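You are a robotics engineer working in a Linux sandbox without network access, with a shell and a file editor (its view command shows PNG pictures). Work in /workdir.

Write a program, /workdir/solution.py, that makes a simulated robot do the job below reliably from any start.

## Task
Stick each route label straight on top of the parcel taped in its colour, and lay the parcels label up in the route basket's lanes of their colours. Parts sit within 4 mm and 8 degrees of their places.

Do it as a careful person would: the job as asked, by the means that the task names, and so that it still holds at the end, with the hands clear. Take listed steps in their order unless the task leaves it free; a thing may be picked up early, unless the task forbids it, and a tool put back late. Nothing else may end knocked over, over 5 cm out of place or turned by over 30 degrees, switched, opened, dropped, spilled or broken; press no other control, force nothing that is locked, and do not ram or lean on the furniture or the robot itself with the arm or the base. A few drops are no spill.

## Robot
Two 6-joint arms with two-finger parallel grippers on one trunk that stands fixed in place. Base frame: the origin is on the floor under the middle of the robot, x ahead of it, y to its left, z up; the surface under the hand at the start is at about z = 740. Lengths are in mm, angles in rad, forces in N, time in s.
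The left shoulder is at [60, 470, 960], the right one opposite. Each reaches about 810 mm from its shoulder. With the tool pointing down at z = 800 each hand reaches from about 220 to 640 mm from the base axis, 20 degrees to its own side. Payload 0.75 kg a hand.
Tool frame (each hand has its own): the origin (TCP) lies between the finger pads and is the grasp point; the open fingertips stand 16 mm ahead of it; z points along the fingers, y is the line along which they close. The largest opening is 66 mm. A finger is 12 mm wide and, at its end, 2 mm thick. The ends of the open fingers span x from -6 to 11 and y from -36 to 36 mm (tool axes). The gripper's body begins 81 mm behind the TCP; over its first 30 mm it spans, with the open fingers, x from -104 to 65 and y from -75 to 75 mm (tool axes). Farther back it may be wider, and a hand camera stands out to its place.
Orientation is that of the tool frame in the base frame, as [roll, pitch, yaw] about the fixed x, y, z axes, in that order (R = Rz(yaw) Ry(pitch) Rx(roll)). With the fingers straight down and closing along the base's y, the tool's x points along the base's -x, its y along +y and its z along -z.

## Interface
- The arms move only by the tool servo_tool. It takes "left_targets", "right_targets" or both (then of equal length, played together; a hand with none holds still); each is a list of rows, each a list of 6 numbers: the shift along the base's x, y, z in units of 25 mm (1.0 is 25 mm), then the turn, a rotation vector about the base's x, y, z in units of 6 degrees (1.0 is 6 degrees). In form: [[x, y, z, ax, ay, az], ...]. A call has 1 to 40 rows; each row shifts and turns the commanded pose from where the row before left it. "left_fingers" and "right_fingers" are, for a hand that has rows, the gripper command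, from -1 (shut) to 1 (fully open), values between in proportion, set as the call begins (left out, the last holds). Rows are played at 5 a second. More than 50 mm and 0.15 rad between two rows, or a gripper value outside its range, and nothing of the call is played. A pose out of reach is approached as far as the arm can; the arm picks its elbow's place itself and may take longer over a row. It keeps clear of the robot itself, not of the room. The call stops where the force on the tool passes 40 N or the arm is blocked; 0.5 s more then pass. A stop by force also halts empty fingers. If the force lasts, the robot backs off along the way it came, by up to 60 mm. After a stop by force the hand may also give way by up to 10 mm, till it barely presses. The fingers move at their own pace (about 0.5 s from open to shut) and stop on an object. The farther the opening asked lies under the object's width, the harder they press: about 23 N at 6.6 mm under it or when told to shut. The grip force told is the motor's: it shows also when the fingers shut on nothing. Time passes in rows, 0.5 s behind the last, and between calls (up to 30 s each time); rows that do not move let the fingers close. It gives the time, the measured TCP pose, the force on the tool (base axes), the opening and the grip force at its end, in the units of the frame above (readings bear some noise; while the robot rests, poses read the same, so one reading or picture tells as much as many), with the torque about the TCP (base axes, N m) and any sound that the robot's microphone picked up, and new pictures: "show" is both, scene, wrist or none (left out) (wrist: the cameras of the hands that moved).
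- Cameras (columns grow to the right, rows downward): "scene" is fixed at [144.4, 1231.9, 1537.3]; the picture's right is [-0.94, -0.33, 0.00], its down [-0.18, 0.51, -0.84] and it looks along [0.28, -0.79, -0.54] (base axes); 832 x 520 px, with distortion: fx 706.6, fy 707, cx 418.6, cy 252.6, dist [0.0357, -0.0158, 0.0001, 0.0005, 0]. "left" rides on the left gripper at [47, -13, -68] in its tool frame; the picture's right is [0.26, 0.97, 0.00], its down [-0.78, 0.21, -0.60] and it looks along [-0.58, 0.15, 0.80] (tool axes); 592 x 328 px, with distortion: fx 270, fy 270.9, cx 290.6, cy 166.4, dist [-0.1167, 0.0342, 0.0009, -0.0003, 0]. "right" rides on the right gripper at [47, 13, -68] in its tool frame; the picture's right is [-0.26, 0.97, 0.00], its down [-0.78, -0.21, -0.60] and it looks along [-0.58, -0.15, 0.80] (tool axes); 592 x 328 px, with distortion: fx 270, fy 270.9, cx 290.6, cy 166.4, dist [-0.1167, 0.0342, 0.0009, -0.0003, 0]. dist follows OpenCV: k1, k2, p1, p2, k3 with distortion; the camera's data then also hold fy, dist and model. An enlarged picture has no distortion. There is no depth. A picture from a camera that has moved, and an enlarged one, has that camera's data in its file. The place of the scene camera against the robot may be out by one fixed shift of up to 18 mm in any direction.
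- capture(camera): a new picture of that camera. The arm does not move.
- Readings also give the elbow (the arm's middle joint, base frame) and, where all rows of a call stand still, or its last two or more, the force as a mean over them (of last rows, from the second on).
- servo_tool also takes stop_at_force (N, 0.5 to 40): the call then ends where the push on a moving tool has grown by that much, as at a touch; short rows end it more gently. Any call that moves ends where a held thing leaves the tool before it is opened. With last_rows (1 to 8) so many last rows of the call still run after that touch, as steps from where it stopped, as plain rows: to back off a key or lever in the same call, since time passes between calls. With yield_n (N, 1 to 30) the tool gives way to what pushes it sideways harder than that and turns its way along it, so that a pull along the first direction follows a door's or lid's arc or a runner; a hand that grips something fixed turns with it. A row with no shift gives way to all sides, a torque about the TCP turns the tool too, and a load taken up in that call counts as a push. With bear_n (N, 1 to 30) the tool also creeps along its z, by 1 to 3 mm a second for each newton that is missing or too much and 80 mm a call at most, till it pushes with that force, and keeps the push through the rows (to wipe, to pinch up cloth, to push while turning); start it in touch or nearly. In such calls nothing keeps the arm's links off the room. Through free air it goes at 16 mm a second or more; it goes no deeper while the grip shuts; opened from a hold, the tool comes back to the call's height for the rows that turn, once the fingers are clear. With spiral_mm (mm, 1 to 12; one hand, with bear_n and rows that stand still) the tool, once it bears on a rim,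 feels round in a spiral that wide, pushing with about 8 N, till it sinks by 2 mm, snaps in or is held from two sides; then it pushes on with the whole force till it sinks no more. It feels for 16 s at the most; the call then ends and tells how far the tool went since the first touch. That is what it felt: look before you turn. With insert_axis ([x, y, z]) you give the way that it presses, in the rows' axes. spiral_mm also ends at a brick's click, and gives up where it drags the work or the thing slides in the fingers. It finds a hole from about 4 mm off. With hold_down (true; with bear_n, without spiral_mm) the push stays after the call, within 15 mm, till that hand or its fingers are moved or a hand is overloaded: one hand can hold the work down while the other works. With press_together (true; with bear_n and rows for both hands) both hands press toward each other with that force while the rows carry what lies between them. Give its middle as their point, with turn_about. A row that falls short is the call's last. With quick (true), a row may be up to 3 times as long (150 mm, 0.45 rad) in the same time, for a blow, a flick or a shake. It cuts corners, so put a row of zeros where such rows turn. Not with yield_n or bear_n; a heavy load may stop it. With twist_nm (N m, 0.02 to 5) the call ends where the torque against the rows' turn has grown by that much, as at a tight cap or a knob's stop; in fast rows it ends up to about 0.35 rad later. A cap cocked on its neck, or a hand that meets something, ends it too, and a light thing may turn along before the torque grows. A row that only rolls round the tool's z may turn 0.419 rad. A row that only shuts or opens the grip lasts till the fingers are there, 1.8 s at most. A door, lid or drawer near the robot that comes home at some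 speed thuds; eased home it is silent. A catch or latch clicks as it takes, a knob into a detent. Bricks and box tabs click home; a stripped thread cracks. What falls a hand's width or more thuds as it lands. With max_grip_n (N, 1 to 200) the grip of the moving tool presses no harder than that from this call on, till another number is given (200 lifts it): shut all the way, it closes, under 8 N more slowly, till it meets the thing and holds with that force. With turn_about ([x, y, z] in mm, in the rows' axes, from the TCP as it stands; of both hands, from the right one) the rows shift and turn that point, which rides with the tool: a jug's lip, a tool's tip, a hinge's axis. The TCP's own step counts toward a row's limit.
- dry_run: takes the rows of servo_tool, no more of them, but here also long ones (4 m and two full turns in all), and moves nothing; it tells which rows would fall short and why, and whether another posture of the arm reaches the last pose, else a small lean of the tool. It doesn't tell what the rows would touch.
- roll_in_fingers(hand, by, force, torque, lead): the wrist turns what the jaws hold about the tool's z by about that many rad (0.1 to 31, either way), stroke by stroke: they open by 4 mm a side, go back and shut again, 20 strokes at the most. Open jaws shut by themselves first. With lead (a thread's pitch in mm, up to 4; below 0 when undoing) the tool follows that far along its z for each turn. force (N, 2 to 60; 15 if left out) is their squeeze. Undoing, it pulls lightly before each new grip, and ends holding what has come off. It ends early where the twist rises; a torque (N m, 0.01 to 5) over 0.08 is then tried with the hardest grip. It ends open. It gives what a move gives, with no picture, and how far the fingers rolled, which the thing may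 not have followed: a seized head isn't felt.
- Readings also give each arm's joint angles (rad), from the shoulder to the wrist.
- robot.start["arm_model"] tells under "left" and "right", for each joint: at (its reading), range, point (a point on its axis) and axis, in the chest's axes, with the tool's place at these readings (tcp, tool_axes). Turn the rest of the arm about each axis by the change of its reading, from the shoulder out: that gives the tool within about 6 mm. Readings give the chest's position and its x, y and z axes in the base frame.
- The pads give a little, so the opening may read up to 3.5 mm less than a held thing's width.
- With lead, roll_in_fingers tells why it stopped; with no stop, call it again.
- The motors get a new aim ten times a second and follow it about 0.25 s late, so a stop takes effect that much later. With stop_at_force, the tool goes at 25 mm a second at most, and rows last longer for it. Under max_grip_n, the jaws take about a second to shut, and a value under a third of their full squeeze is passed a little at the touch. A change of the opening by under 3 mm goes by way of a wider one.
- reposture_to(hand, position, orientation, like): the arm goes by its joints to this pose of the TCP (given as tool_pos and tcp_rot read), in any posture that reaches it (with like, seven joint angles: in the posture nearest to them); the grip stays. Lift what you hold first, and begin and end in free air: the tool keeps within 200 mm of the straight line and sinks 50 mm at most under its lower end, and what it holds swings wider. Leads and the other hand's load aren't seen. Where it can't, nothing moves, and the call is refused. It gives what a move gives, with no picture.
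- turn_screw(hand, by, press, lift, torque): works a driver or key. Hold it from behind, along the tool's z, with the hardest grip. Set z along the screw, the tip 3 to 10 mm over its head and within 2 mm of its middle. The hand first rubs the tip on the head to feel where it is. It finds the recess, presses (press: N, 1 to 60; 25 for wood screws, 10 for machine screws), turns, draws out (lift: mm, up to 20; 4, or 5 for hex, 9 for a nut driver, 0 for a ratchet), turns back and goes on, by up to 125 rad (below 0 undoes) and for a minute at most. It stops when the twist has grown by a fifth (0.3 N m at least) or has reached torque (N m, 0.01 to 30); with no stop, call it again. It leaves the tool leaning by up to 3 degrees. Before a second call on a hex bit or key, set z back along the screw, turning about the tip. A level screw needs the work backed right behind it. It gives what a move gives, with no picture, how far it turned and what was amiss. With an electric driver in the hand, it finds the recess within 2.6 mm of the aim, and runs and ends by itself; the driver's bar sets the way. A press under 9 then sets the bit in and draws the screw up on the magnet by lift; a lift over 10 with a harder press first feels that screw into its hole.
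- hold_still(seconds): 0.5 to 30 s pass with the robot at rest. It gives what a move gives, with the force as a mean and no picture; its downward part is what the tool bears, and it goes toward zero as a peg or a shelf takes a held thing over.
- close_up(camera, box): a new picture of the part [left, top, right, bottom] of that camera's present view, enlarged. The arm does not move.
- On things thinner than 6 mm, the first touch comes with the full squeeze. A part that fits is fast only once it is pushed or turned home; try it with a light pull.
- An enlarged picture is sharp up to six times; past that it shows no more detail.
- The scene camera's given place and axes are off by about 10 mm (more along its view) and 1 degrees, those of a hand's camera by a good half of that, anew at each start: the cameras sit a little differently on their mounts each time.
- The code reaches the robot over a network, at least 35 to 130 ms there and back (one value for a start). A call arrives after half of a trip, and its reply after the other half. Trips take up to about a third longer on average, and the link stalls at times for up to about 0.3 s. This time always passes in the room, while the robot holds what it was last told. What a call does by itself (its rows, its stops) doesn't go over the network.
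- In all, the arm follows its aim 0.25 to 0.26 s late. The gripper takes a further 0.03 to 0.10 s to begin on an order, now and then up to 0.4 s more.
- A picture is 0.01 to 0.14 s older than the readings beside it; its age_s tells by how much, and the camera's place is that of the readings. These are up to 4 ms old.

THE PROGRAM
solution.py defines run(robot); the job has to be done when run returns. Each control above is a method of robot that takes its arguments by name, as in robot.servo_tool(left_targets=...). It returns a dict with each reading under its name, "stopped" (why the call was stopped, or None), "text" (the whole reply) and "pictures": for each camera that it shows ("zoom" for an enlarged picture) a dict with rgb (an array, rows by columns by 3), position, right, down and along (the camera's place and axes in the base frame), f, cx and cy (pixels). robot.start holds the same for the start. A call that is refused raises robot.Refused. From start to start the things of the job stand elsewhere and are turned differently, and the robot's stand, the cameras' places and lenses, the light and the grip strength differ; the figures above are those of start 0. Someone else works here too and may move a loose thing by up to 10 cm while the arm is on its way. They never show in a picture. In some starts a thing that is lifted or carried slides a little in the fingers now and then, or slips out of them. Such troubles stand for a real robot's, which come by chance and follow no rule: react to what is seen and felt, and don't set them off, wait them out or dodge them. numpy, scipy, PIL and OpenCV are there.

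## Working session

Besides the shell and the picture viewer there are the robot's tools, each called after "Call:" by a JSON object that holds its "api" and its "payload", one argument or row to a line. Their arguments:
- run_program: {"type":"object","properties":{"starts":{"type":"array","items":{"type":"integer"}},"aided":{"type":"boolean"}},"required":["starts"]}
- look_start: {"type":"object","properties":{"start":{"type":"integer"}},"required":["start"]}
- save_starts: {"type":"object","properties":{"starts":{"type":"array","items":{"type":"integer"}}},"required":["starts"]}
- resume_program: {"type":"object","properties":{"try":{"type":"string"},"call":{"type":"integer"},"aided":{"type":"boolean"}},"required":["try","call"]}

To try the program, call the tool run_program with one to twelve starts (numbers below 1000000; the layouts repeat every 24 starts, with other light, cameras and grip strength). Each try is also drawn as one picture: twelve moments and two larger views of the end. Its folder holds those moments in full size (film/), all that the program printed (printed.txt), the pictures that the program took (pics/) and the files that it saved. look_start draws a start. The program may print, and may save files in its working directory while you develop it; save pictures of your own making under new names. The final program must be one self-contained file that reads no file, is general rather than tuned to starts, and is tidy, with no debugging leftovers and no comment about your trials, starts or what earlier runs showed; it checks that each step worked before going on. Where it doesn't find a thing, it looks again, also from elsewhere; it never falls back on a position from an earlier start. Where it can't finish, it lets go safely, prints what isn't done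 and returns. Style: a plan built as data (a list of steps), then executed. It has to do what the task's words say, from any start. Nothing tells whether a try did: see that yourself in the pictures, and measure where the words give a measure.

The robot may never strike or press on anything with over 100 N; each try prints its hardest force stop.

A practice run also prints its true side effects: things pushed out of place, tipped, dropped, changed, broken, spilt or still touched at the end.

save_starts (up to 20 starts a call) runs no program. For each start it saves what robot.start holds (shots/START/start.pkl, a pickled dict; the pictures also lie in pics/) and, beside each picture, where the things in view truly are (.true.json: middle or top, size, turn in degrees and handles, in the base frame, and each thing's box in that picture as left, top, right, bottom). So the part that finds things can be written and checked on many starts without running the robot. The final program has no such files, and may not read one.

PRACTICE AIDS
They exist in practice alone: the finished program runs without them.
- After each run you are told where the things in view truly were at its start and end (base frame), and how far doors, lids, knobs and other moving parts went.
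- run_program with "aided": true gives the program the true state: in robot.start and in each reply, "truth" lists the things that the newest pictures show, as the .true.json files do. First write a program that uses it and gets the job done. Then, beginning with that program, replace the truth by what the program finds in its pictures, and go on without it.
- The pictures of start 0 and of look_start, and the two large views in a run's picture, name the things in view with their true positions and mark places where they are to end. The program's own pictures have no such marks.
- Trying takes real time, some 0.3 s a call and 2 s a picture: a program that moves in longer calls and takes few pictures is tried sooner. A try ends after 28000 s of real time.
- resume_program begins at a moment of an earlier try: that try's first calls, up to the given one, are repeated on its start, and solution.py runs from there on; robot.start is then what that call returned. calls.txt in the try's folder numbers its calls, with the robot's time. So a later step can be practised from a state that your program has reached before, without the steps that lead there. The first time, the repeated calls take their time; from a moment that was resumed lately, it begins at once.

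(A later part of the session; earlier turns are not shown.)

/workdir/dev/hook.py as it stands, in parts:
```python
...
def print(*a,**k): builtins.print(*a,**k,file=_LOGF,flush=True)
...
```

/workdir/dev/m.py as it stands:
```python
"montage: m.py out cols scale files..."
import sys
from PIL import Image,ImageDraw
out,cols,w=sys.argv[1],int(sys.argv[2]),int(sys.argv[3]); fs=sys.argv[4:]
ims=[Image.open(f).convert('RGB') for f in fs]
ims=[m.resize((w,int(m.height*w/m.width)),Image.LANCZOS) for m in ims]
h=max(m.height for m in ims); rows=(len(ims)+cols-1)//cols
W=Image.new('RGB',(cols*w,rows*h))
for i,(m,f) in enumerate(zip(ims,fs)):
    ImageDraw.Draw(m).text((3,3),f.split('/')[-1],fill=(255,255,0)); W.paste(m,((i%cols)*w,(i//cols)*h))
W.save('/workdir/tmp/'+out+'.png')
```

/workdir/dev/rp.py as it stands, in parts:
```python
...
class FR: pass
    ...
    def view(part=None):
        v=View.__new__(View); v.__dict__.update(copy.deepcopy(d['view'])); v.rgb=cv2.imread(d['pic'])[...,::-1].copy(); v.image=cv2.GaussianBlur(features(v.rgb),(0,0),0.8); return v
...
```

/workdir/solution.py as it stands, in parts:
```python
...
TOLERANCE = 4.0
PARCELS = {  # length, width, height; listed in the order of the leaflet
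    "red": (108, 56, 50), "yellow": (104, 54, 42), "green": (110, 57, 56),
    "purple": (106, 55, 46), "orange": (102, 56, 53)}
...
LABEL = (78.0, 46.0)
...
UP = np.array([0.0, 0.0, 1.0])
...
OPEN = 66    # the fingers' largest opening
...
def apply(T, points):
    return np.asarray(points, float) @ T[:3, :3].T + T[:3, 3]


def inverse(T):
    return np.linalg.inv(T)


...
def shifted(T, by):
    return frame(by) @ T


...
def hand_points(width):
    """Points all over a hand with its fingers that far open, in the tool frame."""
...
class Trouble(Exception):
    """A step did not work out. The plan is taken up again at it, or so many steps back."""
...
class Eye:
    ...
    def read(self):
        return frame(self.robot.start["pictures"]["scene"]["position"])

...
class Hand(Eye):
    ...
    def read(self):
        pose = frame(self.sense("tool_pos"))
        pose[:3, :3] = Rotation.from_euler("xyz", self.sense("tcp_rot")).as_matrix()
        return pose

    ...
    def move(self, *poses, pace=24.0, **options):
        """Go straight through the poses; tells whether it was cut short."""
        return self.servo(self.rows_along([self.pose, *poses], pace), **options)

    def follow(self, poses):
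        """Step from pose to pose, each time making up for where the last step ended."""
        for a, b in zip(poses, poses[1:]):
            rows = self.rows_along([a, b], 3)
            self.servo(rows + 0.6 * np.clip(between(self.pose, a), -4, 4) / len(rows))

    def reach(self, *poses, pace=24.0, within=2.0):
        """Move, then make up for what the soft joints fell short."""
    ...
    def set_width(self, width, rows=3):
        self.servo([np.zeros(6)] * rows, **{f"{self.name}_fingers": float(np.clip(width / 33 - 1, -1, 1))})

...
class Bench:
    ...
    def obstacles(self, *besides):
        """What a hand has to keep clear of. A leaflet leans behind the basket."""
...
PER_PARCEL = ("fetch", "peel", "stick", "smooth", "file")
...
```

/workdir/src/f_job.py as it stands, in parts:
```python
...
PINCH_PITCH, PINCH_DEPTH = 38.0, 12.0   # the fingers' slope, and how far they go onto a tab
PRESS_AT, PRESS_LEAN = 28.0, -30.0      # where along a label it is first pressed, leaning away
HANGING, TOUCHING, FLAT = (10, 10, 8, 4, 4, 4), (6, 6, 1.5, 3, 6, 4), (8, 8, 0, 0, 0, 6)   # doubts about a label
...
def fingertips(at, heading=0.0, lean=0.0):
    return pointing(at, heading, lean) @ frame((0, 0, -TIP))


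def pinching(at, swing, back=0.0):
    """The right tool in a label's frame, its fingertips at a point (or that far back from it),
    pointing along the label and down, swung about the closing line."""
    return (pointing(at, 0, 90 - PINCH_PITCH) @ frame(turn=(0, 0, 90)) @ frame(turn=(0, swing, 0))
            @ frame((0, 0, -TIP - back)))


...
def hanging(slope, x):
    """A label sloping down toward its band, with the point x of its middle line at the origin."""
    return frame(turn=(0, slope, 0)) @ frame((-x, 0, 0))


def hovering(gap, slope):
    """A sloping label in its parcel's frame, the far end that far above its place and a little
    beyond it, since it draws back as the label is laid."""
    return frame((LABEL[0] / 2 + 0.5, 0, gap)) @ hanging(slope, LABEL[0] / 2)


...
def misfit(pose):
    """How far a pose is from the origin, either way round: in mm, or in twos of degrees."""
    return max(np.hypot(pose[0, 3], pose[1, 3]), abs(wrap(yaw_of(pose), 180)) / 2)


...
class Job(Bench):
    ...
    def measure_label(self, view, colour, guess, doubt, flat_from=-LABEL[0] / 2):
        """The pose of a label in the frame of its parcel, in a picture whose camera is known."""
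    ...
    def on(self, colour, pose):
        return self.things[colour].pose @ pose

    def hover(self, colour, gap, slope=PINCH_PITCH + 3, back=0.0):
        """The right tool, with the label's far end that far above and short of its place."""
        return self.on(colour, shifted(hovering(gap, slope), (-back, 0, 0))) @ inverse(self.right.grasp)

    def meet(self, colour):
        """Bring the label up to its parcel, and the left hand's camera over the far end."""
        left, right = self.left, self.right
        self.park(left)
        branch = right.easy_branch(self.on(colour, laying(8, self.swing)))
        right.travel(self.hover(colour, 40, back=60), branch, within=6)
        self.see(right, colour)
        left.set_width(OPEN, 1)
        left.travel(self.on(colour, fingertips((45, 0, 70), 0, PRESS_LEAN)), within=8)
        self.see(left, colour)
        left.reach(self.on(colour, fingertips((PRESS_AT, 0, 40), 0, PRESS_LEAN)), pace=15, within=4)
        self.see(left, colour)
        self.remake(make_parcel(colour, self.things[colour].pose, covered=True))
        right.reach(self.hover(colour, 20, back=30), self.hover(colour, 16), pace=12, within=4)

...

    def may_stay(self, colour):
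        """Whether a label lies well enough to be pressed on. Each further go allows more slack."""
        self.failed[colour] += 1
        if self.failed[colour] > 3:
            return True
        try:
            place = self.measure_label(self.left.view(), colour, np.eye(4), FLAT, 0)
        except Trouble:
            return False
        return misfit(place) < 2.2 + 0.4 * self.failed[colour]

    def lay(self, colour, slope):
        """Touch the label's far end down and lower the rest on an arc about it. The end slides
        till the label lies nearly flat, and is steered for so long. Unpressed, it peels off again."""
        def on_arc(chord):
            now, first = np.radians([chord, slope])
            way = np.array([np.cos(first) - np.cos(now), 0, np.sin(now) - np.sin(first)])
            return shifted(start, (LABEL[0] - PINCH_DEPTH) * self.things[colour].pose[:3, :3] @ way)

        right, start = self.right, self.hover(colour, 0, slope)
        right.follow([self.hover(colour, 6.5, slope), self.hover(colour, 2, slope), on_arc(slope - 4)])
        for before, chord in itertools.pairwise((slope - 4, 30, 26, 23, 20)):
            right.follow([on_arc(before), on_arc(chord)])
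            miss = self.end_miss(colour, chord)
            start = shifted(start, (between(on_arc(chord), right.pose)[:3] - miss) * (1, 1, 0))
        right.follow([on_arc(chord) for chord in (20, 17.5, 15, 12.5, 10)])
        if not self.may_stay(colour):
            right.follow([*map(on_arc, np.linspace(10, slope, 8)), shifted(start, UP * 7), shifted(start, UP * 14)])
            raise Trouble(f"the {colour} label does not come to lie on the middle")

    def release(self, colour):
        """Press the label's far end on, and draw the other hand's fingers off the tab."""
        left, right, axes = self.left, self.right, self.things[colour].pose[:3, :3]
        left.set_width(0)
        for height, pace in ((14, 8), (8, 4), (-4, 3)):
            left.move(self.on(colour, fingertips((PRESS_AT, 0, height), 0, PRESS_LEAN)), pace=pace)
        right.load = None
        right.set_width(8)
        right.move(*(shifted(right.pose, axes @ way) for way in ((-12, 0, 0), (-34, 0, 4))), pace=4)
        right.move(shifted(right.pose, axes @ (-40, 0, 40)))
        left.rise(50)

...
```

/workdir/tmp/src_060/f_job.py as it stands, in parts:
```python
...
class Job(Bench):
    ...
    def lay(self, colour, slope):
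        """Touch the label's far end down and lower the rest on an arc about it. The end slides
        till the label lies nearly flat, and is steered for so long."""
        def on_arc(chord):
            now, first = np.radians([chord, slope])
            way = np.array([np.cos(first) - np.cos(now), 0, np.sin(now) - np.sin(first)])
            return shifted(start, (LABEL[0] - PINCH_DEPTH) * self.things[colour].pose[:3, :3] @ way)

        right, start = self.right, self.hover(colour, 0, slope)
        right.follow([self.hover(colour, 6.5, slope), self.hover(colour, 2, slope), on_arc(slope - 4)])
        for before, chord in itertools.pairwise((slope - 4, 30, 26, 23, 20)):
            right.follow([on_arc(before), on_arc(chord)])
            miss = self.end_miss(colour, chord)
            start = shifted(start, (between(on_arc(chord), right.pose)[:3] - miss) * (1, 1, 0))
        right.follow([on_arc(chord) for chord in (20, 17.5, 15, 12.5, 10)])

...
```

```bash
cd /workdir && for s in 171 164 174 179; do echo $s; grep "MAYSTAY\|RESULT" runs/064_start$s/log.txt | cut -c1-150; done; echo; grep -n "" runs/064_start179/log.txt | sed -n '/MAYSTAY purple/,+16p' | head -24 | cut -c1-220; echo;  grep -n "" runs/064_start174/log.txt | sed -n '/MAYSTAY yellow/,+14p' | head -18 | cut -c1-220; echo; grep -n "" runs/064_start174/log.txt | sed -n '/MAYSTAY purple/,+12p' | head -14 | cut -c1-220
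```

```text
171
MAYSTAY yellow -0.5,-0.1,0.1 True forced [397.8 101.5 782. ] [399. 102. 761.]
MAYSTAY yellow -1.1,-0.9,0.3 True  [396.9 105.  782. ] [398. 106. 761.]
RESULT yellow label [-0. -0.  0.  0.] lane [   1.4    0.5    4.  -180. ] own [0.4 0. ]
MAYSTAY red -0.9,0.2,-0.1 True forced [378.6  99.4 790. ] [379. 101. 765.]
MAYSTAY red -0.7,-0.3,0.6 True  [378.5 100.  790. ] [379. 101. 765.]
RESULT red label [ 0.  0.  0. -0.] lane [   1.6    0.2    4.  -180. ] own [0.1 0.7]
MAYSTAY orange -1.5,-0.1,0.9 True forced [381.3 139.3 793. ] [382. 141. 766.]
MAYSTAY orange -0.4,-0.3,0.3 True  [374.8 132.5 793. ] [374. 134. 766.]
RESULT orange label [-0.  -0.   0.5  1. ] lane [ -1.5   0.8   3.5 179. ] own [-0.4  0.4]
MAYSTAY purple -0.5,-0.1,0.5 True forced [379.7 138.  786. ] [379. 140. 763.]
MAYSTAY purple -0.4,-0.5,0.5 True  [377.9 138.2 786. ] [378. 141. 763.]
RESULT purple label [-0. -0. -0.  1.] lane [ -2.4  -0.4   4.  179. ] own [-0.9 -0.4]
MAYSTAY green -0.5,1.0,0.6 True forced [382.   84.5 796. ] [383.  86. 768.]
MAYSTAY green -1.3,-0.6,-0.1 True  [383.9  85.  796. ] [385.  87. 768.]
RESULT green label [-1.1 -0.9  0.   1. ] lane [ 0.  0.  4. -1.] own [-0.1 -0. ]
RESULT yellow label [-0. -0.  0.  0.] lane [   1.4    0.5    4.  -180. ] own [ 0.9 -0.2]
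RESULT red label [ 0.  0.  0. -0.] lane [   1.6    0.2    4.  -180. ] own [0.4 0.6]
RESULT orange label [-0.1 -1.   0.5  1. ] lane [ -1.5   0.8   3.5 179. ] own [-0.2  0.6]
RESULT purple label [-0. -0. -0.  1.] lane [ -2.4  -0.4   4.  179. ] own [-1.5 -0.1]
RESULT green label [-1.1 -0.9  0.   1. ] lane [ 0.  0.  4. -1.] own [-0.2  0.3]
164
MAYSTAY green -1.2,-2.8,0.0 False forced [320.8  15.3 796. ] [312.  17. 768.]
MAYSTAY green -0.2,-1.3,0.3 True  [319.8  15.  796. ] [311.  17. 768.]
RESULT green label [ 0.1 -1.   0.  -1. ] lane [ -0.9  -1.1   4.  180. ] own [-1.  -0.9]
MAYSTAY red -1.5,0.1,-0.2 True forced [363.  102.4 790. ] [356. 104. 765.]
MAYSTAY red -0.8,-0.7,-0.9 True  [361.4 105.2 790. ] [355. 107. 765.]
RESULT red label [ 0.1 -1.   0.  -1. ] lane [ 0.1 -0.4  4.   0. ] own [-0.9 -0.2]
MAYSTAY yellow -0.6,-1.1,-1.0 True forced [380.8 100.  782. ] [374. 101. 761.]
MAYSTAY yellow -0.6,-1.4,0.5 True  [380.1 105.6 782. ] [373. 107. 761.]
RESULT yellow label [ 0.1 -1.  -0.  -1. ] lane [  1.7  -1.6   4.  180. ] own [ 0.6 -1.2]
MAYSTAY purple -0.4,-0.4,-0.2 True forced [380.9 139.5 786. ] [375. 140. 763.]
MAYSTAY purple -1.0,-0.1,0.5 True  [382.  141.5 786. ] [376. 142. 763.]
RESULT purple label [ 0. -0. -0. -0.] lane [ -0.5  -0.3   4.  180. ] own [ 0.8 -1. ]
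MAYSTAY orange -0.4,-0.1,0.0 True forced [378.5 123.1 793. ] [372. 124. 767.]
MAYSTAY orange -1.4,-2.4,-0.2 True  [368.5 123.4 793. ] [361. 125. 767.]
RESULT orange label [-0.8 -2.1  0.5 -1. ] lane [-1.1  0.3  3.5  0. ] own [ 0.9 -0.1]
RESULT green label [ 1.1 -0.9  0.  -1. ] lane [ -0.9  -1.1   4.  180. ] own [-0.4 -0.9]
RESULT red label [ 0.1 -1.   0.  -1. ] lane [ 0.1 -0.4  4.   0. ] own [-0.7 -0.3]
RESULT yellow label [ 0.1 -1.  -0.  -1. ] lane [  1.7  -1.6   4.  180. ] own [ 0.7 -1.1]
RESULT purple label [ 0. -0. -0. -0.] lane [ -0.5  -0.3   4.  180. ] own [ 0.  -0.1]
RESULT orange label [-0.8 -2.1  0.5 -1. ] lane [-1.1  0.3  3.5  0. ] own [0.5 0. ]
174
MAYSTAY red the red parcel is no longer under its label False forced [361.4  81.4 790. ] [360.  83. 765.]
MAYSTAY red -0.6,-1.4,1.5 True  [353.8  80.3 790. ] [356.  79. 765.]
RESULT red label [ 0. -0.  0. -0.] lane [  -1.3   -0.7    4.  -179. ] own [ 0.3 -0. ]
MAYSTAY purple -1.5,0.3,0.7 True forced [321.9 204.4 786. ] [323. 202. 763.]
MAYSTAY purple 0.5,0.3,0.2 True forced [318.2 198.9 786. ] [318. 197. 763.]
MAYSTAY purple -0.3,-0.2,0.2 True  [321.3 185.2 786. ] [320. 184. 763.]
RESULT purple label [ 0. -0.  0.  0.] lane [  1.2  -0.1   4.  180. ] own [0.7 0.2]
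MAYSTAY yellow -1.0,-2.2,0.6 True forced [319.  201.2 782. ] [319. 200. 761.]
RESULT red label [ 0. -0.  0. -0.] lane [  -1.3   -0.7    4.  -179. ] own [0.3 0.3]
RESULT purple label [ 0. -0.  0.  0.] lane [  1.2  -0.1   4.  180. ] own [ 0.8 -0. ]
179
MAYSTAY purple -1.5,-0.7,-1.0 True forced [361.8 183.6 786. ] [365. 178. 763.]
MAYSTAY yellow -0.7,0.3,-0.2 True forced [355.7 155.2 782. ] [354. 149. 761.]
MAYSTAY yellow -0.3,-0.8,-0.1 True forced [360.1 158.7 782. ] [363. 152. 761.]
MAYSTAY yellow -0.7,-0.0,-0.6 True  [345.  145.3 782. ] [349. 139. 761.]
RESULT yellow label [-1.  0.  0. -1.] lane [-0.5 -0.9  4.  -1. ] own [-1.2 -0.7]
MAYSTAY orange -0.7,-0.4,-0.1 True forced [374.3 134.9 793. ] [388. 128. 767.]
MAYSTAY orange -1.4,0.1,-0.2 True  [374.2 136.6 793. ] [387. 129. 766.]
RESULT orange label [-1.   0.   0.5 -1. ] lane [-2.1  1.   3.5  0. ] own [-0.  -0.3]
MAYSTAY green -1.1,-0.2,-0.1 True forced [386.   80.3 796. ] [393.  74. 768.]
MAYSTAY green -0.7,0.3,-0.9 True  [378.1  73.9 796. ] [383.  68. 768.]
RESULT green label [ 0. -0.  0. -0.] lane [-0.1 -2.   4.  -1. ] own [ 0.4 -1.4]
MAYSTAY red -0.4,-0.4,-0.0 True forced [362.   56.6 790. ] [370.  51. 765.]
MAYSTAY red -1.0,-0.6,0.5 True  [362.8  58.9 790. ] [371.  54. 765.]
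RESULT red label [-0. -1.  0. -0.] lane [-0.4  2.   4.  -0. ] own [-0.2  1.1]
RESULT yellow label [ 0. -1.  0.  0.] lane [-1.7  0.   4.  -1. ] own [-1.1  0. ]
RESULT orange label [ 0.   0.   0.5 -1. ] lane [-1.6  1.   3.5 -0. ] own [-0.4 -0.5]
RESULT green label [ 0.  0.  0. -1.] lane [-0. -1.  4. -0.] own [ 0.1 -1.8]
RESULT red label [-0. -1.  0. -0.] lane [-0.4  2.   4.  -0. ] own [-0.1  1.2]

48:MAYSTAY purple -1.5,-0.7,-1.0 True forced [361.8 183.6 786. ] [365. 178. 763.]
49:      follow [ 1.6  1.1 -0.9 -0.1 -0.3 -0.2]
50:!! stick purple Trouble('the purple label does not come to lie on the middle') 
51:== recover t 144.6 c 98 wall 351
52: L28 c107 scene missed [] err [ 4.5  0.3  7.9  0.8 -0.6 -0.4] bas:202/221~0.70 yel:111/111~1.00 ora:18/19~0.94 dis:279/283~0.97 red:108/125~0.85 gre:113/119~0.91
53:== stick purple t 159.1 c 107 wall 388
54: L29 c110 right missed ['purple'] err [-13.5 -19.6  -2.8   5.    2.4  -8.4] pur:0/0~0.00
55:!! stick purple Trouble('the right camera does not see the purple where it was') 
56:== recover t 164.5 c 110 wall 404
57: L30 c116 scene missed [] err [ 3.9 -1.2  9.5  0.9 -0.5 -0.4] bas:178/195~0.72 yel:111/111~1.00 pur:93/101~0.77 ora:24/25~0.96 dis:279/283~0.96 red:101/104~0.95 gre:106/110~0.92
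58:== stick purple t 173.7 c 116 wall 427
59:== fetch purple t 173.7 c 116 wall 427
60: L31 c117 scene missed [] err [ 3.5 -2.3 10.5  0.9 -0.5 -0.4] bas:182/196~0.77 yel:111/111~1.00 pur:90/101~0.68 ora:25/25~1.00 dis:280/283~0.97 red:99/104~0.87 gre:103/110~0.85
61:== stroke purple t 173.7 c 117 wall 436
62: L32 c121 left missed [] err [-17.2  11.6   4.8  -2.1   2.6   0.6] pur:99/109~0.80 dis:38/38~1.00 red:44/44~1.00
63:   [short] 126 left hand out of reach, approached as far as the arm can: row 3 (row 3: joint 2 at its end (1 is at the shoulder)
64: L33 c129 left missed [] err [-19.2  11.    6.5  -2.1   2.9   0.6] pur:85/98~0.80 dis:43/43~1.00 red:17/17~1.00

289:MAYSTAY yellow -1.0,-2.2,0.6 True forced [319.  201.2 782. ] [319. 200. 761.]
290:      follow [ 0.5  2.5  3.1  0.4 -0.2 -0.1]
291:!! stick yellow Trouble('the yellow label does not come to lie on the middle') 
292:== recover t 747.9 c 537 wall 1583
293:   [short] 545 right hand out of reach, approached as far as the arm can: row 10 (row 10: the arm can't take that pose from this posture
294:   [short] 546 right hand out of reach, approached as far as the arm can: row 1 (row 1: the arm can't take that pose from this posture
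295:   [short] 547 right hand out of reach, approached as far as the arm can: row 1 (row 1: the arm can't take that pose from this posture
296:   [short] 548 right hand out of reach, approached as far as the arm can: row 1 (row 1: the arm can't take that pose from this posture
297:   [short] 549 right hand out of reach, approached as far as the arm can: row 1 (row 1: the arm can't take that pose from this posture
298:   [short] 550 right hand out of reach, approached as far as the arm can: row 1 (row 1: the arm can't take that pose from this posture
299:      [steer] right 544 551 [1.037, 0.621, 0.0, 1.283, 0.819, 0.567, 0.457] [1.0, -0.24, 0.0, 2.5, 1.92, -0.84, 0.37] [0.01, -0.03, 0.0, -0.02, -0.0, -0.04, -0.03]
300: L147 c553 scene missed [] err [ 5.8 -7.1  0.   1.2 -1.1 -0.4] bas:232/246~0.87 dis:81/84~0.97 red:143/148~1.00 pur:93/104~0.82 ora:114/115~0.97
301:== stick yellow t 773.6 c 553 wall 1648
302:      [steer] right 553 554 [1.004, -0.243, 0.0, 2.501, 1.918, -0.845, 0.367] [1.02, 0.59, 0.0, 1.33, 0.85, 0.58, 0.43] [-0.01, 0.01, 0.0, 0.03, 0.03, 0.0, -0.03]
303: L148 c557 right missed ['yellow'] err [-1.6 -1.9  1.4  0.4  1.2  0.1] red:69/118~0.58 yel:0/0~0.00 ora:44/58~0.76

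141:MAYSTAY purple -1.5,0.3,0.7 True forced [321.9 204.4 786. ] [323. 202. 763.]
142:      follow [-1.1  2.5 -0.   0.2  0.   0.3]
143:!! stick purple Trouble('the purple label does not come to lie on the middle') 
144:== recover t 370.6 c 264 wall 773
145:   [short] 272 right hand out of reach, approached as far as the arm can: row 13 (row 13: joint 6 at its end (1 is at the shoulder)
146:      [steer] right 271 274 [1.012, 0.628, 0.0, 1.279, 0.878, 0.6, 0.386] [1.0, -0.24, 0.0, 2.51, 1.9, -0.83, 0.38] [0.01, -0.03, 0.0, -0.02, 0.02, -0.03, -0.05]
147: L77 c276 scene missed [] err [ 2.  -8.   0.3  1.2 -1.4 -0.3] bas:299/306~0.94 dis:119/125~0.96 red:140/148~1.00 yel:107/107~1.00 ora:111/114~0.90
148:== stick purple t 398.4 c 276 wall 836
149:      [steer] right 276 277 [1.007, -0.248, 0.0, 2.513, 1.901, -0.831, 0.379] [1.0, 0.61, 0.0, 1.3, 0.87, 0.61, 0.4] [0.0, 0.01, 0.0, 0.01, 0.0, 0.0, 0.0]
150: L78 c280 right missed [] err [-1.5 -1.2  4.7 -0.2  1.2  0.1] bas:12/15~0.80 red:66/113~0.58 yel:27/30~0.90 pur:59/64~0.91 ora:36/51~0.71
151:!! stick purple Trouble('the purple has been moved') 
152:== recover t 406.5 c 280 wall 859
153:   [short] 285 right hand out of reach, approached as far as the arm can: row 13 (row 13: joint 6 at its end (1 is at the shoulder)
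192:MAYSTAY purple 0.5,0.3,0.2 True forced [318.2 198.9 786. ] [318. 197. 763.]
```

```bash
cd /workdir && python3 dev/m.py stuck 3 592 runs/064_start179/L027* runs/064_start179/L028* runs/064_start179/L029* runs/064_start174/L076* runs/064_start174/L077* runs/064_start174/L078* runs/064_start174/L146* runs/064_start174/L147* runs/064_start174/L148*
```

```text
(no output)
```

View /workdir/tmp/stuck.png

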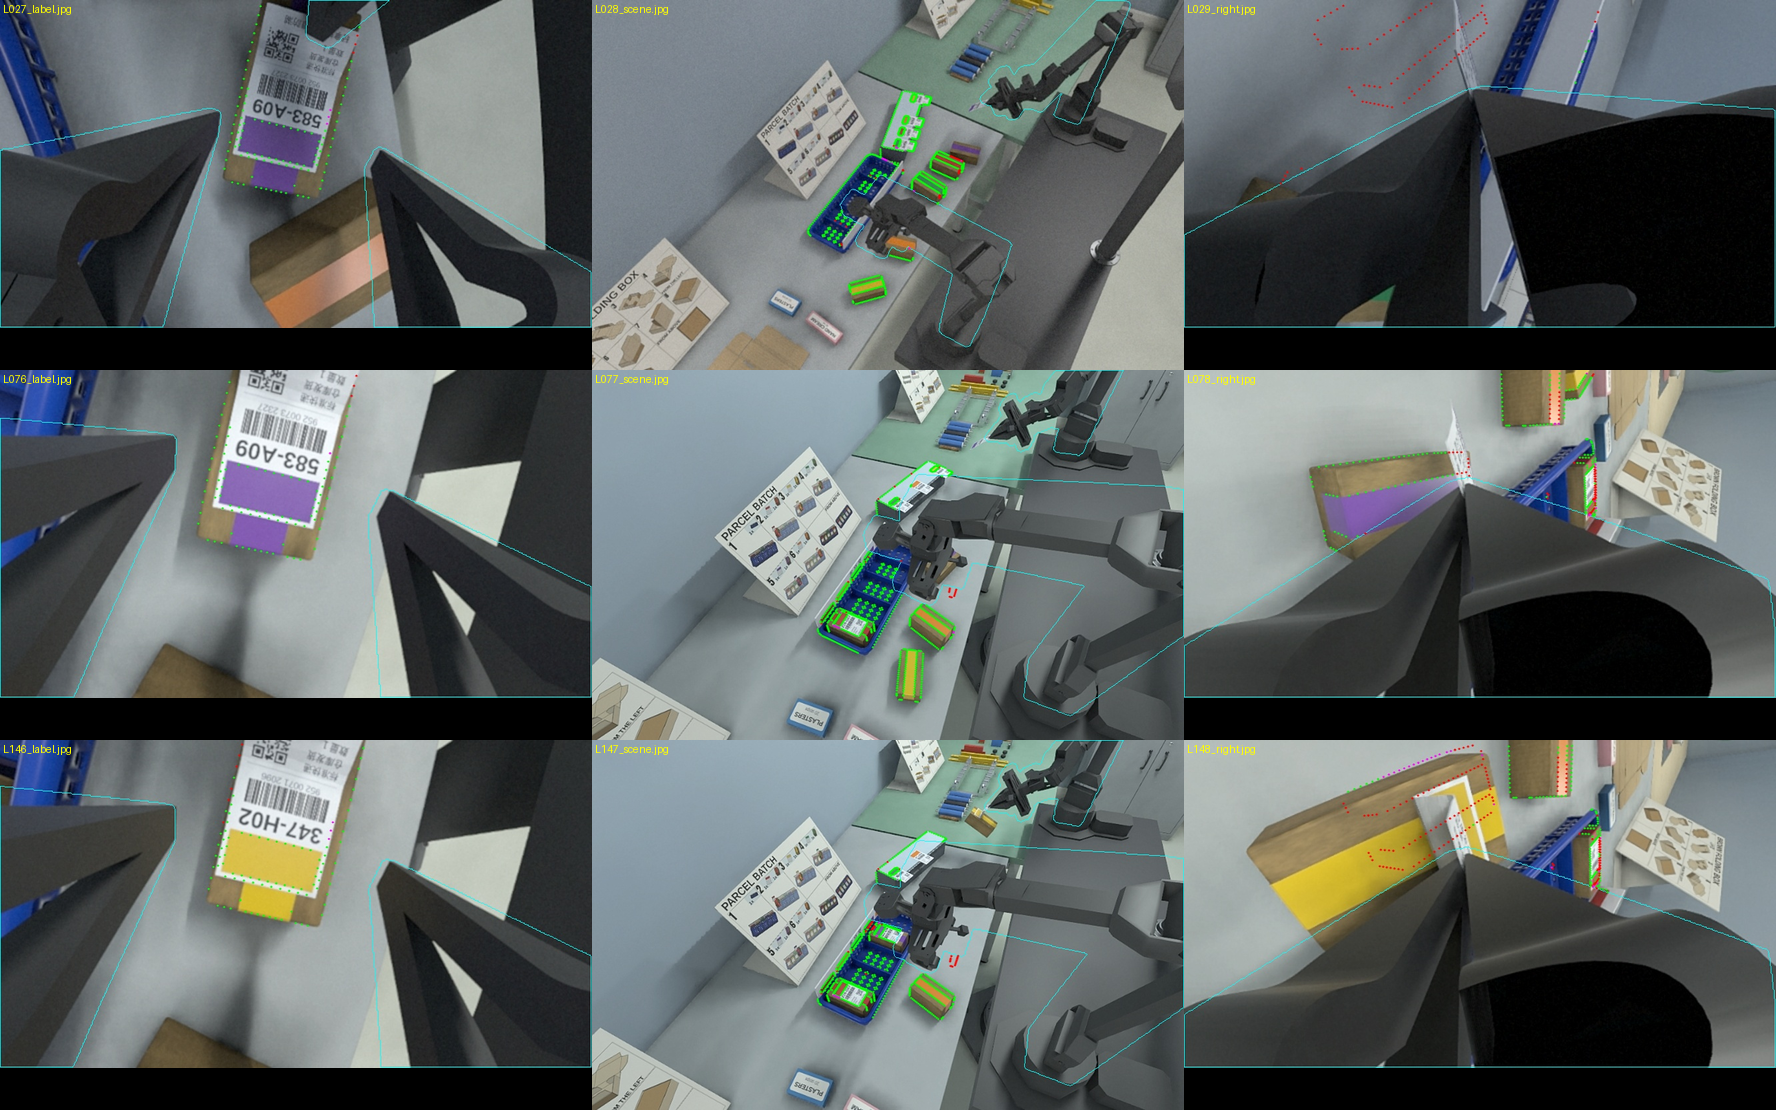

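```bash
cd /workdir && python3 - <<'E'
p='src/f_job.py'; s=open(p).read()
old=s[s.index('    def may_stay(self, colour):'):s.index('    def lay(self, colour, slope):')]
new='''    def at_far_end(self, colour, height):
        """The left tool at the far end of a parcel's label, leaning away from the right hand."""
        return self.on(colour, fingertips((PRESS_AT, 0, height), 0, PRESS_LEAN))

    def to_be_laid_again(self, colour):
        """Whether a label is seen to lie too far off, and there is room to hold its parcel."""
        try:
            place = self.measure_label(self.left.view(), colour, np.eye(4), FLAT, 0)
        except Trouble:
            return False
        strain = self.strain(self.left, self.at_far_end(colour, -12), OPEN, self.obstacles(self.things[colour]), 1)
        return misfit(place) > TOLERANCE - 0.7 and strain < np.inf and self.failed[colour] < 2

    def peel_off(self, colour, way):
        """Hold a parcel by its sides, and lift the label that is not yet pressed on off it."""
        self.failed[colour] += 1
        self.left.reach(self.at_far_end(colour, 14), pace=8)
        self.left.move(self.at_far_end(colour, -12), pace=4)
        self.left.set_width(0)
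        held = abs(self.left.width - PARCELS[colour][1]) < 6
        if held:
            self.right.follow(way)
        self.left.set_width(OPEN)
        self.left.move(self.at_far_end(colour, 40), pace=8)
        return held

'''
s=s.replace(old,new)
s=s.replace(" and is steered for so long. Unpressed, it peels off again.\"\"\""," and is steered for so long.\"\"\"")
old=s[s.index('        if not self.may_stay(colour):'):s.index('            raise Trouble(f"the {colour} label does not come to lie')]
new='''        way_back = [*map(on_arc, np.linspace(10, slope, 8)), *(shifted(start, UP * z) for z in (7, 14, 21))]
        if self.to_be_laid_again(colour) and self.peel_off(colour, way_back):
'''
s=s.replace(old,new)
s=s.replace("left.reach(self.on(colour, fingertips((PRESS_AT, 0, 40), 0, PRESS_LEAN)), pace=15, within=4)","left.reach(self.at_far_end(colour, 40), pace=15, within=4)")
s=s.replace("left.move(self.on(colour, fingertips((PRESS_AT, 0, height), 0, PRESS_LEAN)), pace=pace)","left.move(self.at_far_end(colour, height), pace=pace)")
open(p,'w').write(s)
E
awk 'length>120' src/*.py; diff tmp/src_060/f_job.py src/f_job.py | head -70
python3 - <<'E'
exec(open('/workdir/dev/rp.py').read())
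for sw in (-20,0,20,40):
    for z in (-12,14,40):
        Lp=fingertips((PRESS_AT,0,z),0,PRESS_LEAN); lp=apply(Lp,hand_points(66))
        R=shifted(hovering(0,41),UP*21)@inverse(inverse(pinching((0,0,0),sw))@hanging(41,PINCH_DEPTH-LABEL[0]/2)); rp=apply(R,hand_points(0))
        print(sw,z,round(np.linalg.norm(lp[:,None]-rp[None],axis=-1).min()),end=' | ')
E
dev/b.sh; cp solution.py tmp/clean_065.py; cat >> solution.py <<'E'


# ---- test only
_again, _peel_off, _recover = Job.to_be_laid_again, Job.peel_off, Job.recover
COUNT = collections.Counter()
def again(self, c):
    r = _again(self, c)
    room = self.strain(self.left, self.at_far_end(c, -12), OPEN, self.obstacles(self.things[c]), 1) < np.inf
    COUNT[c] += 1
    if r or not room: print(c[:3], 'own', r, 'room', room, end='; ')
    return r or (room and COUNT[c] <= 2)
def peel_off(self, c, way):
    before = self.things[c].pose; r = _peel_off(self, c, way); self.left.view(); print(c[:3], 'peeled' if r else 'NOT HELD', end='; '); return r
Job.to_be_laid_again, Job.peel_off = again, peel_off
_init = Trouble.__init__
def init(self, reason, back=0):
    _init(self, reason, back)
    if 'come to lie' not in reason: print('[', reason, ']', end='; ')
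Trouble.__init__ = init
ATTEMPTS = 5
def make_plan(colours):
    return [(colours[0], [(s, colours[0]) for s in PER_PARCEL]), (colours[1], [(s, colours[1]) for s in PER_PARCEL[:-1]])]
E
```

```text
509c509
<         left.reach(self.on(colour, fingertips((PRESS_AT, 0, 40), 0, PRESS_LEAN)), pace=15, within=4)
---
>         left.reach(self.at_far_end(colour, 40), pace=15, within=4)
534a535,560
>     def at_far_end(self, colour, height):
>         """The left tool at the far end of a parcel's label, leaning away from the right hand."""
>         return self.on(colour, fingertips((PRESS_AT, 0, height), 0, PRESS_LEAN))
> 
>     def to_be_laid_again(self, colour):
>         """Whether a label is seen to lie too far off, and there is room to hold its parcel."""
>         try:
>             place = self.measure_label(self.left.view(), colour, np.eye(4), FLAT, 0)
>         except Trouble:
>             return False
>         strain = self.strain(self.left, self.at_far_end(colour, -12), OPEN, self.obstacles(self.things[colour]), 1)
>         return misfit(place) > TOLERANCE - 0.7 and strain < np.inf and self.failed[colour] < 2
> 
>     def peel_off(self, colour, way):
>         """Hold a parcel by its sides, and lift the label that is not yet pressed on off it."""
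>         self.failed[colour] += 1
>         self.left.reach(self.at_far_end(colour, 14), pace=8)
>         self.left.move(self.at_far_end(colour, -12), pace=4)
>         self.left.set_width(0)
>         held = abs(self.left.width - PARCELS[colour][1]) < 6
>         if held:
>             self.right.follow(way)
>         self.left.set_width(OPEN)
>         self.left.move(self.at_far_end(colour, 40), pace=8)
>         return held
> 
549a576,578
>         way_back = [*map(on_arc, np.linspace(10, slope, 8)), *(shifted(start, UP * z) for z in (7, 14, 21))]
>         if self.to_be_laid_again(colour) and self.peel_off(colour, way_back):
>             raise Trouble(f"the {colour} label does not come to lie on the middle")
556c585
<             left.move(self.on(colour, fingertips((PRESS_AT, 0, height), 0, PRESS_LEAN)), pace=pace)
---
>             left.move(self.at_far_end(colour, height), pace=pace)
-20 -12 31 | -20 14 42 | -20 40 42 | 0 -12 33 | 0 14 45 | 0 40 44 | 20 -12 31 | 20 14 42 | 20 40 46 | 40 -12 27 | 40 14 40 | 40 40 43 | 1918 lines
```

Call:
{"api": "run_program", "payload": {
  "starts": [174,179,164,171,170,173]
}}

```text
start 174: the program ran to its end; ended at 667 s after 493 calls; force stops 0; side effects: none; picture: runs/065_start174/film.png
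truly, at the start (base frame, mm): route basket middle [506.0, 315.0, 787.0], turned -94.0 degrees; red-taped parcel middle [340.0, 108.0, 765.0], turned -167.0 degrees; red route label middle [540.0, -55.0, 815.0], turned -107.0 degrees; yellow-taped parcel middle [332.0, 514.0, 761.0], turned -164.0 degrees; yellow route label middle [486.0, -230.0, 815.0], turned -107.0 degrees; green-taped parcel middle [386.0, -28.0, 768.0], turned -32.0 degrees; green route label middle [558.0, 3.0, 815.0], turned -107.0 degrees; purple-taped parcel middle [317.0, 234.0, 763.0], turned -120.0 degrees; purple route label middle [504.0, -172.0, 815.0], turned -107.0 degrees; orange-taped parcel middle [324.0, 378.0, 766.0], turned 71.0 degrees; orange route label middle [522.0, -114.0, 815.0], turned -107.0 degrees; label dispenser middle [556.0, -124.0, 777.0], turned -107.0 degrees
truly, at the end (base frame, mm): route basket middle [506.0, 315.0, 787.0], turned -94.0 degrees; red-taped parcel middle [514.0, 463.0, 769.0], turned 87.0 degrees; red route label middle [514.0, 464.0, 794.0], turned -93.0 degrees; yellow-taped parcel middle [332.0, 514.0, 761.0], turned -164.0 degrees; yellow route label middle [486.0, -230.0, 815.0], turned -107.0 degrees; green-taped parcel middle [386.0, -28.0, 768.0], turned -32.0 degrees; green route label middle [559.0, 3.0, 815.0], turned -107.0 degrees; purple-taped parcel middle [326.0, 192.0, 763.0], turned -180.0 degrees; purple route label middle [329.0, 193.0, 786.0], turned 0.0 degrees; orange-taped parcel middle [324.0, 378.0, 766.0], turned 71.0 degrees; orange route label middle [522.0, -113.0, 815.0], turned -107.0 degrees; label dispenser middle [556.0, -124.0, 777.0], turned -107.0 degrees; track roller middle [525.0, -535.0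, 762.0], turned 90.0 degrees; track roller middle [525.0, -578.0, 762.0], turned 90.0 degrees; brake roller middle [525.0, -615.0, 762.0], turned 90.0 degrees; roller rest middle [525.0, -618.0, 746.0], turned -90.0 degrees
[ the red parcel slipped out ]; red peeled; red peeled; pur peeled; pur peeled;

start 179: the program ran to its end; ended at 568 s after 411 calls; force stops 0; side effects: none; picture: runs/065_start179/film.png
truly, at the start (base frame, mm): route basket middle [573.0, 210.0, 787.0], turned 92.0 degrees; red-taped parcel middle [387.0, -98.0, 765.0], turned 92.0 degrees; red route label middle [567.0, -123.0, 815.0], turned -73.0 degrees; yellow-taped parcel middle [362.0, 463.0, 761.0], turned -41.0 degrees; yellow route label middle [620.0, -298.0, 815.0], turned -73.0 degrees; green-taped parcel middle [393.0, 28.0, 768.0], turned 84.0 degrees; green route label middle [550.0, -65.0, 815.0], turned -73.0 degrees; purple-taped parcel middle [404.0, 190.0, 763.0], turned -90.0 degrees; purple route label middle [602.0, -240.0, 815.0], turned -73.0 degrees; orange-taped parcel middle [356.0, 284.0, 766.0], turned -74.0 degrees; orange route label middle [585.0, -181.0, 815.0], turned -73.0 degrees; label dispenser middle [618.0, -171.0, 777.0], turned -73.0 degrees; track roller middle [575.0, -585.0, 762.0], turned 90.0 degrees
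truly, at the end (base frame, mm): route basket middle [573.0, 210.0, 787.0], turned 92.0 degrees; red-taped parcel middle [387.0, -98.0, 765.0], turned 92.0 degrees; red route label middle [569.0, -123.0, 815.0], turned -73.0 degrees; yellow-taped parcel middle [401.0, 120.0, 761.0], turned -88.0 degrees; yellow route label middle [402.0, 118.0, 782.0], turned -88.0 degrees; green-taped parcel middle [393.0, 28.0, 768.0], turned 84.0 degrees; green route label middle [551.0, -65.0, 815.0], turned -73.0 degrees; purple-taped parcel middle [573.0, 284.0, 767.0], turned -88.0 degrees; purple route label middle [573.0, 284.0, 790.0], turned 92.0 degrees; orange-taped parcel middle [356.0, 284.0, 766.0], turned -74.0 degrees; orange route label middle [587.0, -181.0, 815.0], turned -73.0 degrees; label dispenser middle [621.0, -171.0, 777.0], turned -73.0 degrees; track roller middle [575.0, -585.0, 762.0], turned 90.0 degrees; track roller middle [575.0, -628.0, 762.0], turned 90.0 degrees
truly, parts that move: brown folding box inner wall turns from 90 (shut) to 0 (open) degrees: -0 at the start, -0 to -0 on the way, -0 at the end; brown folding box wall top turns from 90 (shut) to 0 (open) degrees: -0 at the start, -0 to -0 on the way, -0 at the end; brown folding box front wall turns from 90 (shut) to 0 (open) degrees: -0 at the start, -0 to -0 on the way, -0 at the end; brown folding box left front ear turns from 90 (shut) to 0 (open) degrees: -0 at the start, -0 to -0 on the way, -0 at the end
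pur peeled; pur peeled; [ the left hand was held up on its way ]; yel own False room False;

start 164: the program ran to its end; ended at 575 s after 442 calls; force stops 0; side effects: none; picture: runs/065_start164/film.png
truly, at the start (base frame, mm): route basket middle [557.0, 294.0, 787.0], turned -95.0 degrees; red-taped parcel middle [328.0, 131.0, 765.0], turned -79.0 degrees; red route label middle [398.0, -52.0, 815.0], turned -84.0 degrees; yellow-taped parcel middle [359.0, 487.0, 761.0], turned 156.0 degrees; yellow route label middle [415.0, -234.0, 815.0], turned -84.0 degrees; green-taped parcel middle [314.0, 17.0, 768.0], turned 178.0 degrees; green route label middle [392.0, 9.0, 815.0], turned -84.0 degrees; purple-taped parcel middle [349.0, 226.0, 763.0], turned -104.0 degrees; purple route label middle [409.0, -173.0, 815.0], turned -84.0 degrees; orange-taped parcel middle [345.0, 360.0, 766.0], turned -100.0 degrees; orange route label middle [404.0, -112.0, 815.0], turned -84.0 degrees; label dispenser middle [438.0, -109.0, 777.0], turned -84.0 degrees; track roller middle [525.0, -535.0, 762.0], turned 90.0 degrees
truly, at the end (base frame, mm): route basket middle [557.0, 294.0, 787.0], turned -95.0 degrees; red-taped parcel middle [357.0, 105.0, 765.0], turned -46.0 degrees; red route label middle [356.0, 103.0, 790.0], turned -46.0 degrees; yellow-taped parcel middle [359.0, 487.0, 761.0], turned 156.0 degrees; yellow route label middle [416.0, -233.0, 815.0], turned -85.0 degrees; green-taped parcel middle [557.0, 293.0, 772.0], turned 85.0 degrees; green route label middle [557.0, 292.0, 800.0], turned -95.0 degrees; purple-taped parcel middle [349.0, 226.0, 763.0], turned -104.0 degrees; purple route label middle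 [410.0, -173.0, 815.0], turned -85.0 degrees; orange-taped parcel middle [345.0, 360.0, 766.0], turned -100.0 degrees; orange route label middle [404.0, -112.0, 815.0], turned -85.0 degrees; label dispenser middle [439.0, -109.0, 777.0], turned -85.0 degrees; track roller middle [525.0, -535.0, 762.0], turned 90.0 degrees; track roller middle [525.0, -578.0, 762.0], turned 90.0 degrees; brake roller middle [525.0, -615.0, 762.0], turned 90.0 degrees; roller rest middle [525.0, -618.0, 746.0], turned -90.0 degrees
truly, parts that move: brown folding box left front ear turns from 90 (shut) to 0 (open) degrees: -0 at the start, -0 to -0 on the way, -0 at the end; brown folding box left side turns from 90 (shut) to 0 (open) degrees: -0 at the start, -0 to -0 on the way, -0 at the end
gre peeled; gre peeled; red peeled; red peeled;

start 171: the program ran to its end; ended at 354 s after 241 calls; force stops 0; side effects: none; picture: runs/065_start171/film.png
truly, at the start (base frame, mm): route basket middle [527.0, 320.0, 787.0], turned -82.0 degrees; red-taped parcel middle [344.0, 17.0, 765.0], turned -123.0 degrees; red route label middle [469.0, -34.0, 815.0], turned -87.0 degrees; yellow-taped parcel middle [336.0, 549.0, 761.0], turned 6.0 degrees; yellow route label middle [477.0, -217.0, 815.0], turned -87.0 degrees; green-taped parcel middle [367.0, -155.0, 768.0], turned -17.0 degrees; green route label middle [466.0, 27.0, 815.0], turned -87.0 degrees; purple-taped parcel middle [361.0, 333.0, 763.0], turned -168.0 degrees; purple route label middle [474.0, -156.0, 815.0], turned -87.0 degrees; orange-taped parcel middle [353.0, 196.0, 766.0], turned -150.0 degrees; orange route label middle [472.0, -95.0, 815.0], turned -87.0 degrees; label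 dispenser middle [507.0, -94.0, 777.0], turned -87.0 degrees; leaflet middle [771.0, 263.0, 873.0], turned -94.0 degrees
truly, at the end (base frame, mm): route basket middle [527.0, 320.0, 787.0], turned -82.0 degrees; red-taped parcel middle [363.0, 60.0, 765.0], turned 134.0 degrees; red route label middle [362.0, 60.0, 790.0], turned -45.0 degrees; yellow-taped parcel middle [517.0, 393.0, 765.0], turned -82.0 degrees; yellow route label middle [517.0, 392.0, 786.0], turned -82.0 degrees; green-taped parcel middle [367.0, -155.0, 768.0], turned -17.0 degrees; green route label middle [467.0, 27.0, 815.0], turned -87.0 degrees; purple-taped parcel middle [361.0, 333.0, 763.0], turned -168.0 degrees; purple route label middle [475.0, -156.0, 815.0], turned -87.0 degrees; orange-taped parcel middle [353.0, 196.0, 766.0], turned -150.0 degrees; orange route label middle [472.0, -95.0, 815.0], turned -87.0 degrees; label dispenser middle [507.0, -94.0, 777.0], turned -87.0 degrees; track roller middle [525.0, -535.0, 762.0], turned 90.0 degrees; track roller middle [525.0, -578.0, 762.0], turned 90.0 degrees; brake roller middle [525.0, -615.0, 762.0], turned 90.0 degrees; roller rest middle [525.0, -618.0, 746.0], turned -90.0 degrees
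truly, parts that move: brown folding box inner wall turns from 90 (shut) to 0 (open) degrees: -0 at the start, -0 to -0 on the way, -0 at the end; brown folding box wall top turns from 90 (shut) to 0 (open) degrees: -0 at the start, -0 to -0 on the way, -0 at the end; brown folding box front wall turns from 90 (shut) to 0 (open) degrees: -0 at the start, -0 to -0 on the way, -0 at the end; brown folding box left front ear turns from 90 (shut) to 0 (open) degrees: -0 at the start, -0 to -0 on the way, -0 at the end
yel own False room False; red own False room False;

start 170: the program ran to its end; ended at 517 s after 365 calls; force stops 0; side effects: none; picture: runs/065_start170/film.png
truly, at the start (base frame, mm): route basket middle [561.0, 411.0, 787.0], turned 99.0 degrees; red-taped parcel middle [320.0, 277.0, 765.0], turned -62.0 degrees; red route label middle [520.0, -29.0, 815.0], turned -97.0 degrees; yellow-taped parcel middle [350.0, 611.0, 761.0], turned -23.0 degrees; yellow route label middle [499.0, -211.0, 815.0], turned -97.0 degrees; green-taped parcel middle [358.0, 72.0, 768.0], turned 112.0 degrees; green route label middle [527.0, 32.0, 815.0], turned -97.0 degrees; purple-taped parcel middle [542.0, 134.0, 763.0], turned -83.0 degrees; purple route label middle [506.0, -150.0, 815.0], turned -97.0 degrees; orange-taped parcel middle [375.0, 434.0, 766.0], turned 85.0 degrees; orange route label middle [513.0, -90.0, 815.0], turned -97.0 degrees; label dispenser middle [548.0, -94.0, 777.0], turned -97.0 degrees
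truly, at the end (base frame, mm): route basket middle [561.0, 411.0, 787.0], turned 99.0 degrees; red-taped parcel middle [320.0, 277.0, 765.0], turned -62.0 degrees; red route label middle [522.0, -29.0, 815.0], turned -97.0 degrees; yellow-taped parcel middle [403.0, 98.0, 761.0], turned -62.0 degrees; yellow route label middle [402.0, 98.0, 783.0], turned -61.0 degrees; green-taped parcel middle [562.0, 411.0, 772.0], turned -81.0 degrees; green route label middle [563.0, 412.0, 800.0], turned 98.0 degrees; purple-taped parcel middle [542.0, 134.0, 763.0], turned -83.0 degrees; purple route label middle [508.0, -150.0, 815.0], turned -97.0 degrees; orange-taped parcel middle [375.0, 434.0, 766.0], turned 85.0 degrees; orange route label middle [515.0, -90.0, 815.0], turned -97.0 degrees; label dispenser middle [549.0, -94.0, 777.0], turned -97.0 degrees; track roller middle [525.0, -485.0, 762.0], turned 90.0 degrees; track roller middle [525.0, -528.0, 762.0], turned 90.0 degrees; brake roller middle [525.0, -565.0, 762.0], turned 90.0 degrees; roller rest middle [525.0, -568.0, 746.0], turned -90.0 degrees
truly, parts that move: brown folding box inner wall turns from 90 (shut) to 0 (open) degrees: -0 at the start, -0 to -0 on the way, -0 at the end; brown folding box wall top turns from 90 (shut) to 0 (open) degrees: -0 at the start, -0 to -0 on the way, -0 at the end; brown folding box left front ear turns from 90 (shut) to 0 (open) degrees: -0 at the start, -0 to -0 on the way, -0 at the end
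gre own False room False; yel peeled; yel peeled;

start 173: the program ran to its end; ended at 625 s after 450 calls; force stops 0; side effects: none; picture: runs/065_start173/film.png
truly, at the start (base frame, mm): route basket middle [611.0, 295.0, 787.0], turned -93.0 degrees; red-taped parcel middle [413.0, 140.0, 765.0], turned -81.0 degrees; red route label middle [444.0, -126.0, 815.0], turned -69.0 degrees; yellow-taped parcel middle [355.0, 507.0, 761.0], turned 163.0 degrees; yellow route label middle [511.0, -296.0, 815.0], turned -69.0 degrees; green-taped parcel middle [323.0, -21.0, 768.0], turned 13.0 degrees; green route label middle [422.0, -69.0, 815.0], turned -69.0 degrees; purple-taped parcel middle [435.0, 376.0, 763.0], turned 76.0 degrees; purple route label middle [489.0, -240.0, 815.0], turned -69.0 degrees; orange-taped parcel middle [377.0, 236.0, 766.0], turned -97.0 degrees; orange route label middle [466.0, -183.0, 815.0], turned -69.0 degrees; label dispenser middle [499.0, -170.0, 777.0], turned -69.0 degrees
truly, at the end (base frame, mm): route basket middle [611.0, 295.0, 787.0], turned -93.0 degrees; red-taped parcel middle [619.0, 442.0, 769.0], turned -93.0 degrees; red route label middle [618.0, 444.0, 794.0], turned -92.0 degrees; yellow-taped parcel middle [390.0, 145.0, 761.0], turned 104.0 degrees; yellow route label middle [390.0, 144.0, 782.0], turned -77.0 degrees; green-taped parcel middle [323.0, -21.0, 768.0], turned 13.0 degrees; green route label middle [423.0, -69.0, 815.0], turned -69.0 degrees; purple-taped parcel middle [435.0, 376.0, 763.0], turned 76.0 degrees; purple route label middle [489.0, -239.0, 815.0], turned -69.0 degrees; orange-taped parcel middle [375.0, 239.0, 766.0], turned -97.0 degrees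; orange route label middle [467.0, -183.0, 815.0], turned -69.0 degrees; label dispenser middle [500.0, -170.0, 777.0], turned -69.0 degrees; track roller middle [575.0, -585.0, 762.0], turned 90.0 degrees
truly, parts that move: brown folding box inner wall turns from 90 (shut) to 0 (open) degrees: -0 at the start, -0 to -0 on the way, -0 at the end; brown folding box left front ear turns from 90 (shut) to 0 (open) degrees: -0 at the start, -0 to -0 on the way, -0 at the end; brown folding box wall top turns from 90 (shut) to 0 (open) degrees: -0 at the start, -0 to -0 on the way, -0 at the end
red peeled; red peeled; yel peeled; yel peeled;
```

```bash
cd /workdir && cp tmp/solution_060.py solution.py
```

```text
(no output)
```

```bash
cd /workdir && python3 - <<'E'
p='src/f_job.py'; s=open(p).read()
s=s.replace('''        """Hold a parcel by its sides, and lift the label that is not yet pressed on off it."""''',
'''        """Hold a parcel by its sides and lift its unpressed label off; tells whether that was done."""''')
a=s.index('    def at_far_end(self'); b=s.index('    def to_be_laid_again(')
m=s[a:b]; s=s[:a]+s[b:]
s=s.replace('    def hover(self, colour,',m+'    def hover(self, colour,')
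open(p,'w').write(s)
E
dev/b.sh; cp solution.py tmp/solution_066.py; rm -rf tmp/src_066; cp -r src tmp/src_066; awk 'length>120' solution.py; python3 -m pyflakes solution.py 2>&1 | head; grep -n "open(\|pickle\|truth\|test only\|print(" solution.py; sed -n 1,22p solution.py
```

```text
1918 lines
python3.13: No module named pyflakes
1906:        print(f"No parcel is done ({reason}).")
1918:        print(f"The {colour} parcel is not done ({reason}).")
"""Stick each route label on the parcel of its colour and lay the parcels in their lanes.

The things are found by fitting their edges to the pictures. The same fits tell where the soft
arms truly are, so each approach is corrected from the hands' cameras. For each parcel: a hand
brings it to where both reach, the right one peels the label and lays it on under the left one's
camera, and the left one presses it on, dabs it flat and takes the parcel to its lane.
"""
import collections
import copy
import functools
import itertools

import cv2
import numpy as np
from scipy.optimize import linear_sum_assignment
from scipy.spatial.distance import cdist
from scipy.spatial.transform import Rotation

# ---------------------------------------------------------------- the things of the job (mm)

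TABLE = 740.0
TOLERANCE = 4.0
```

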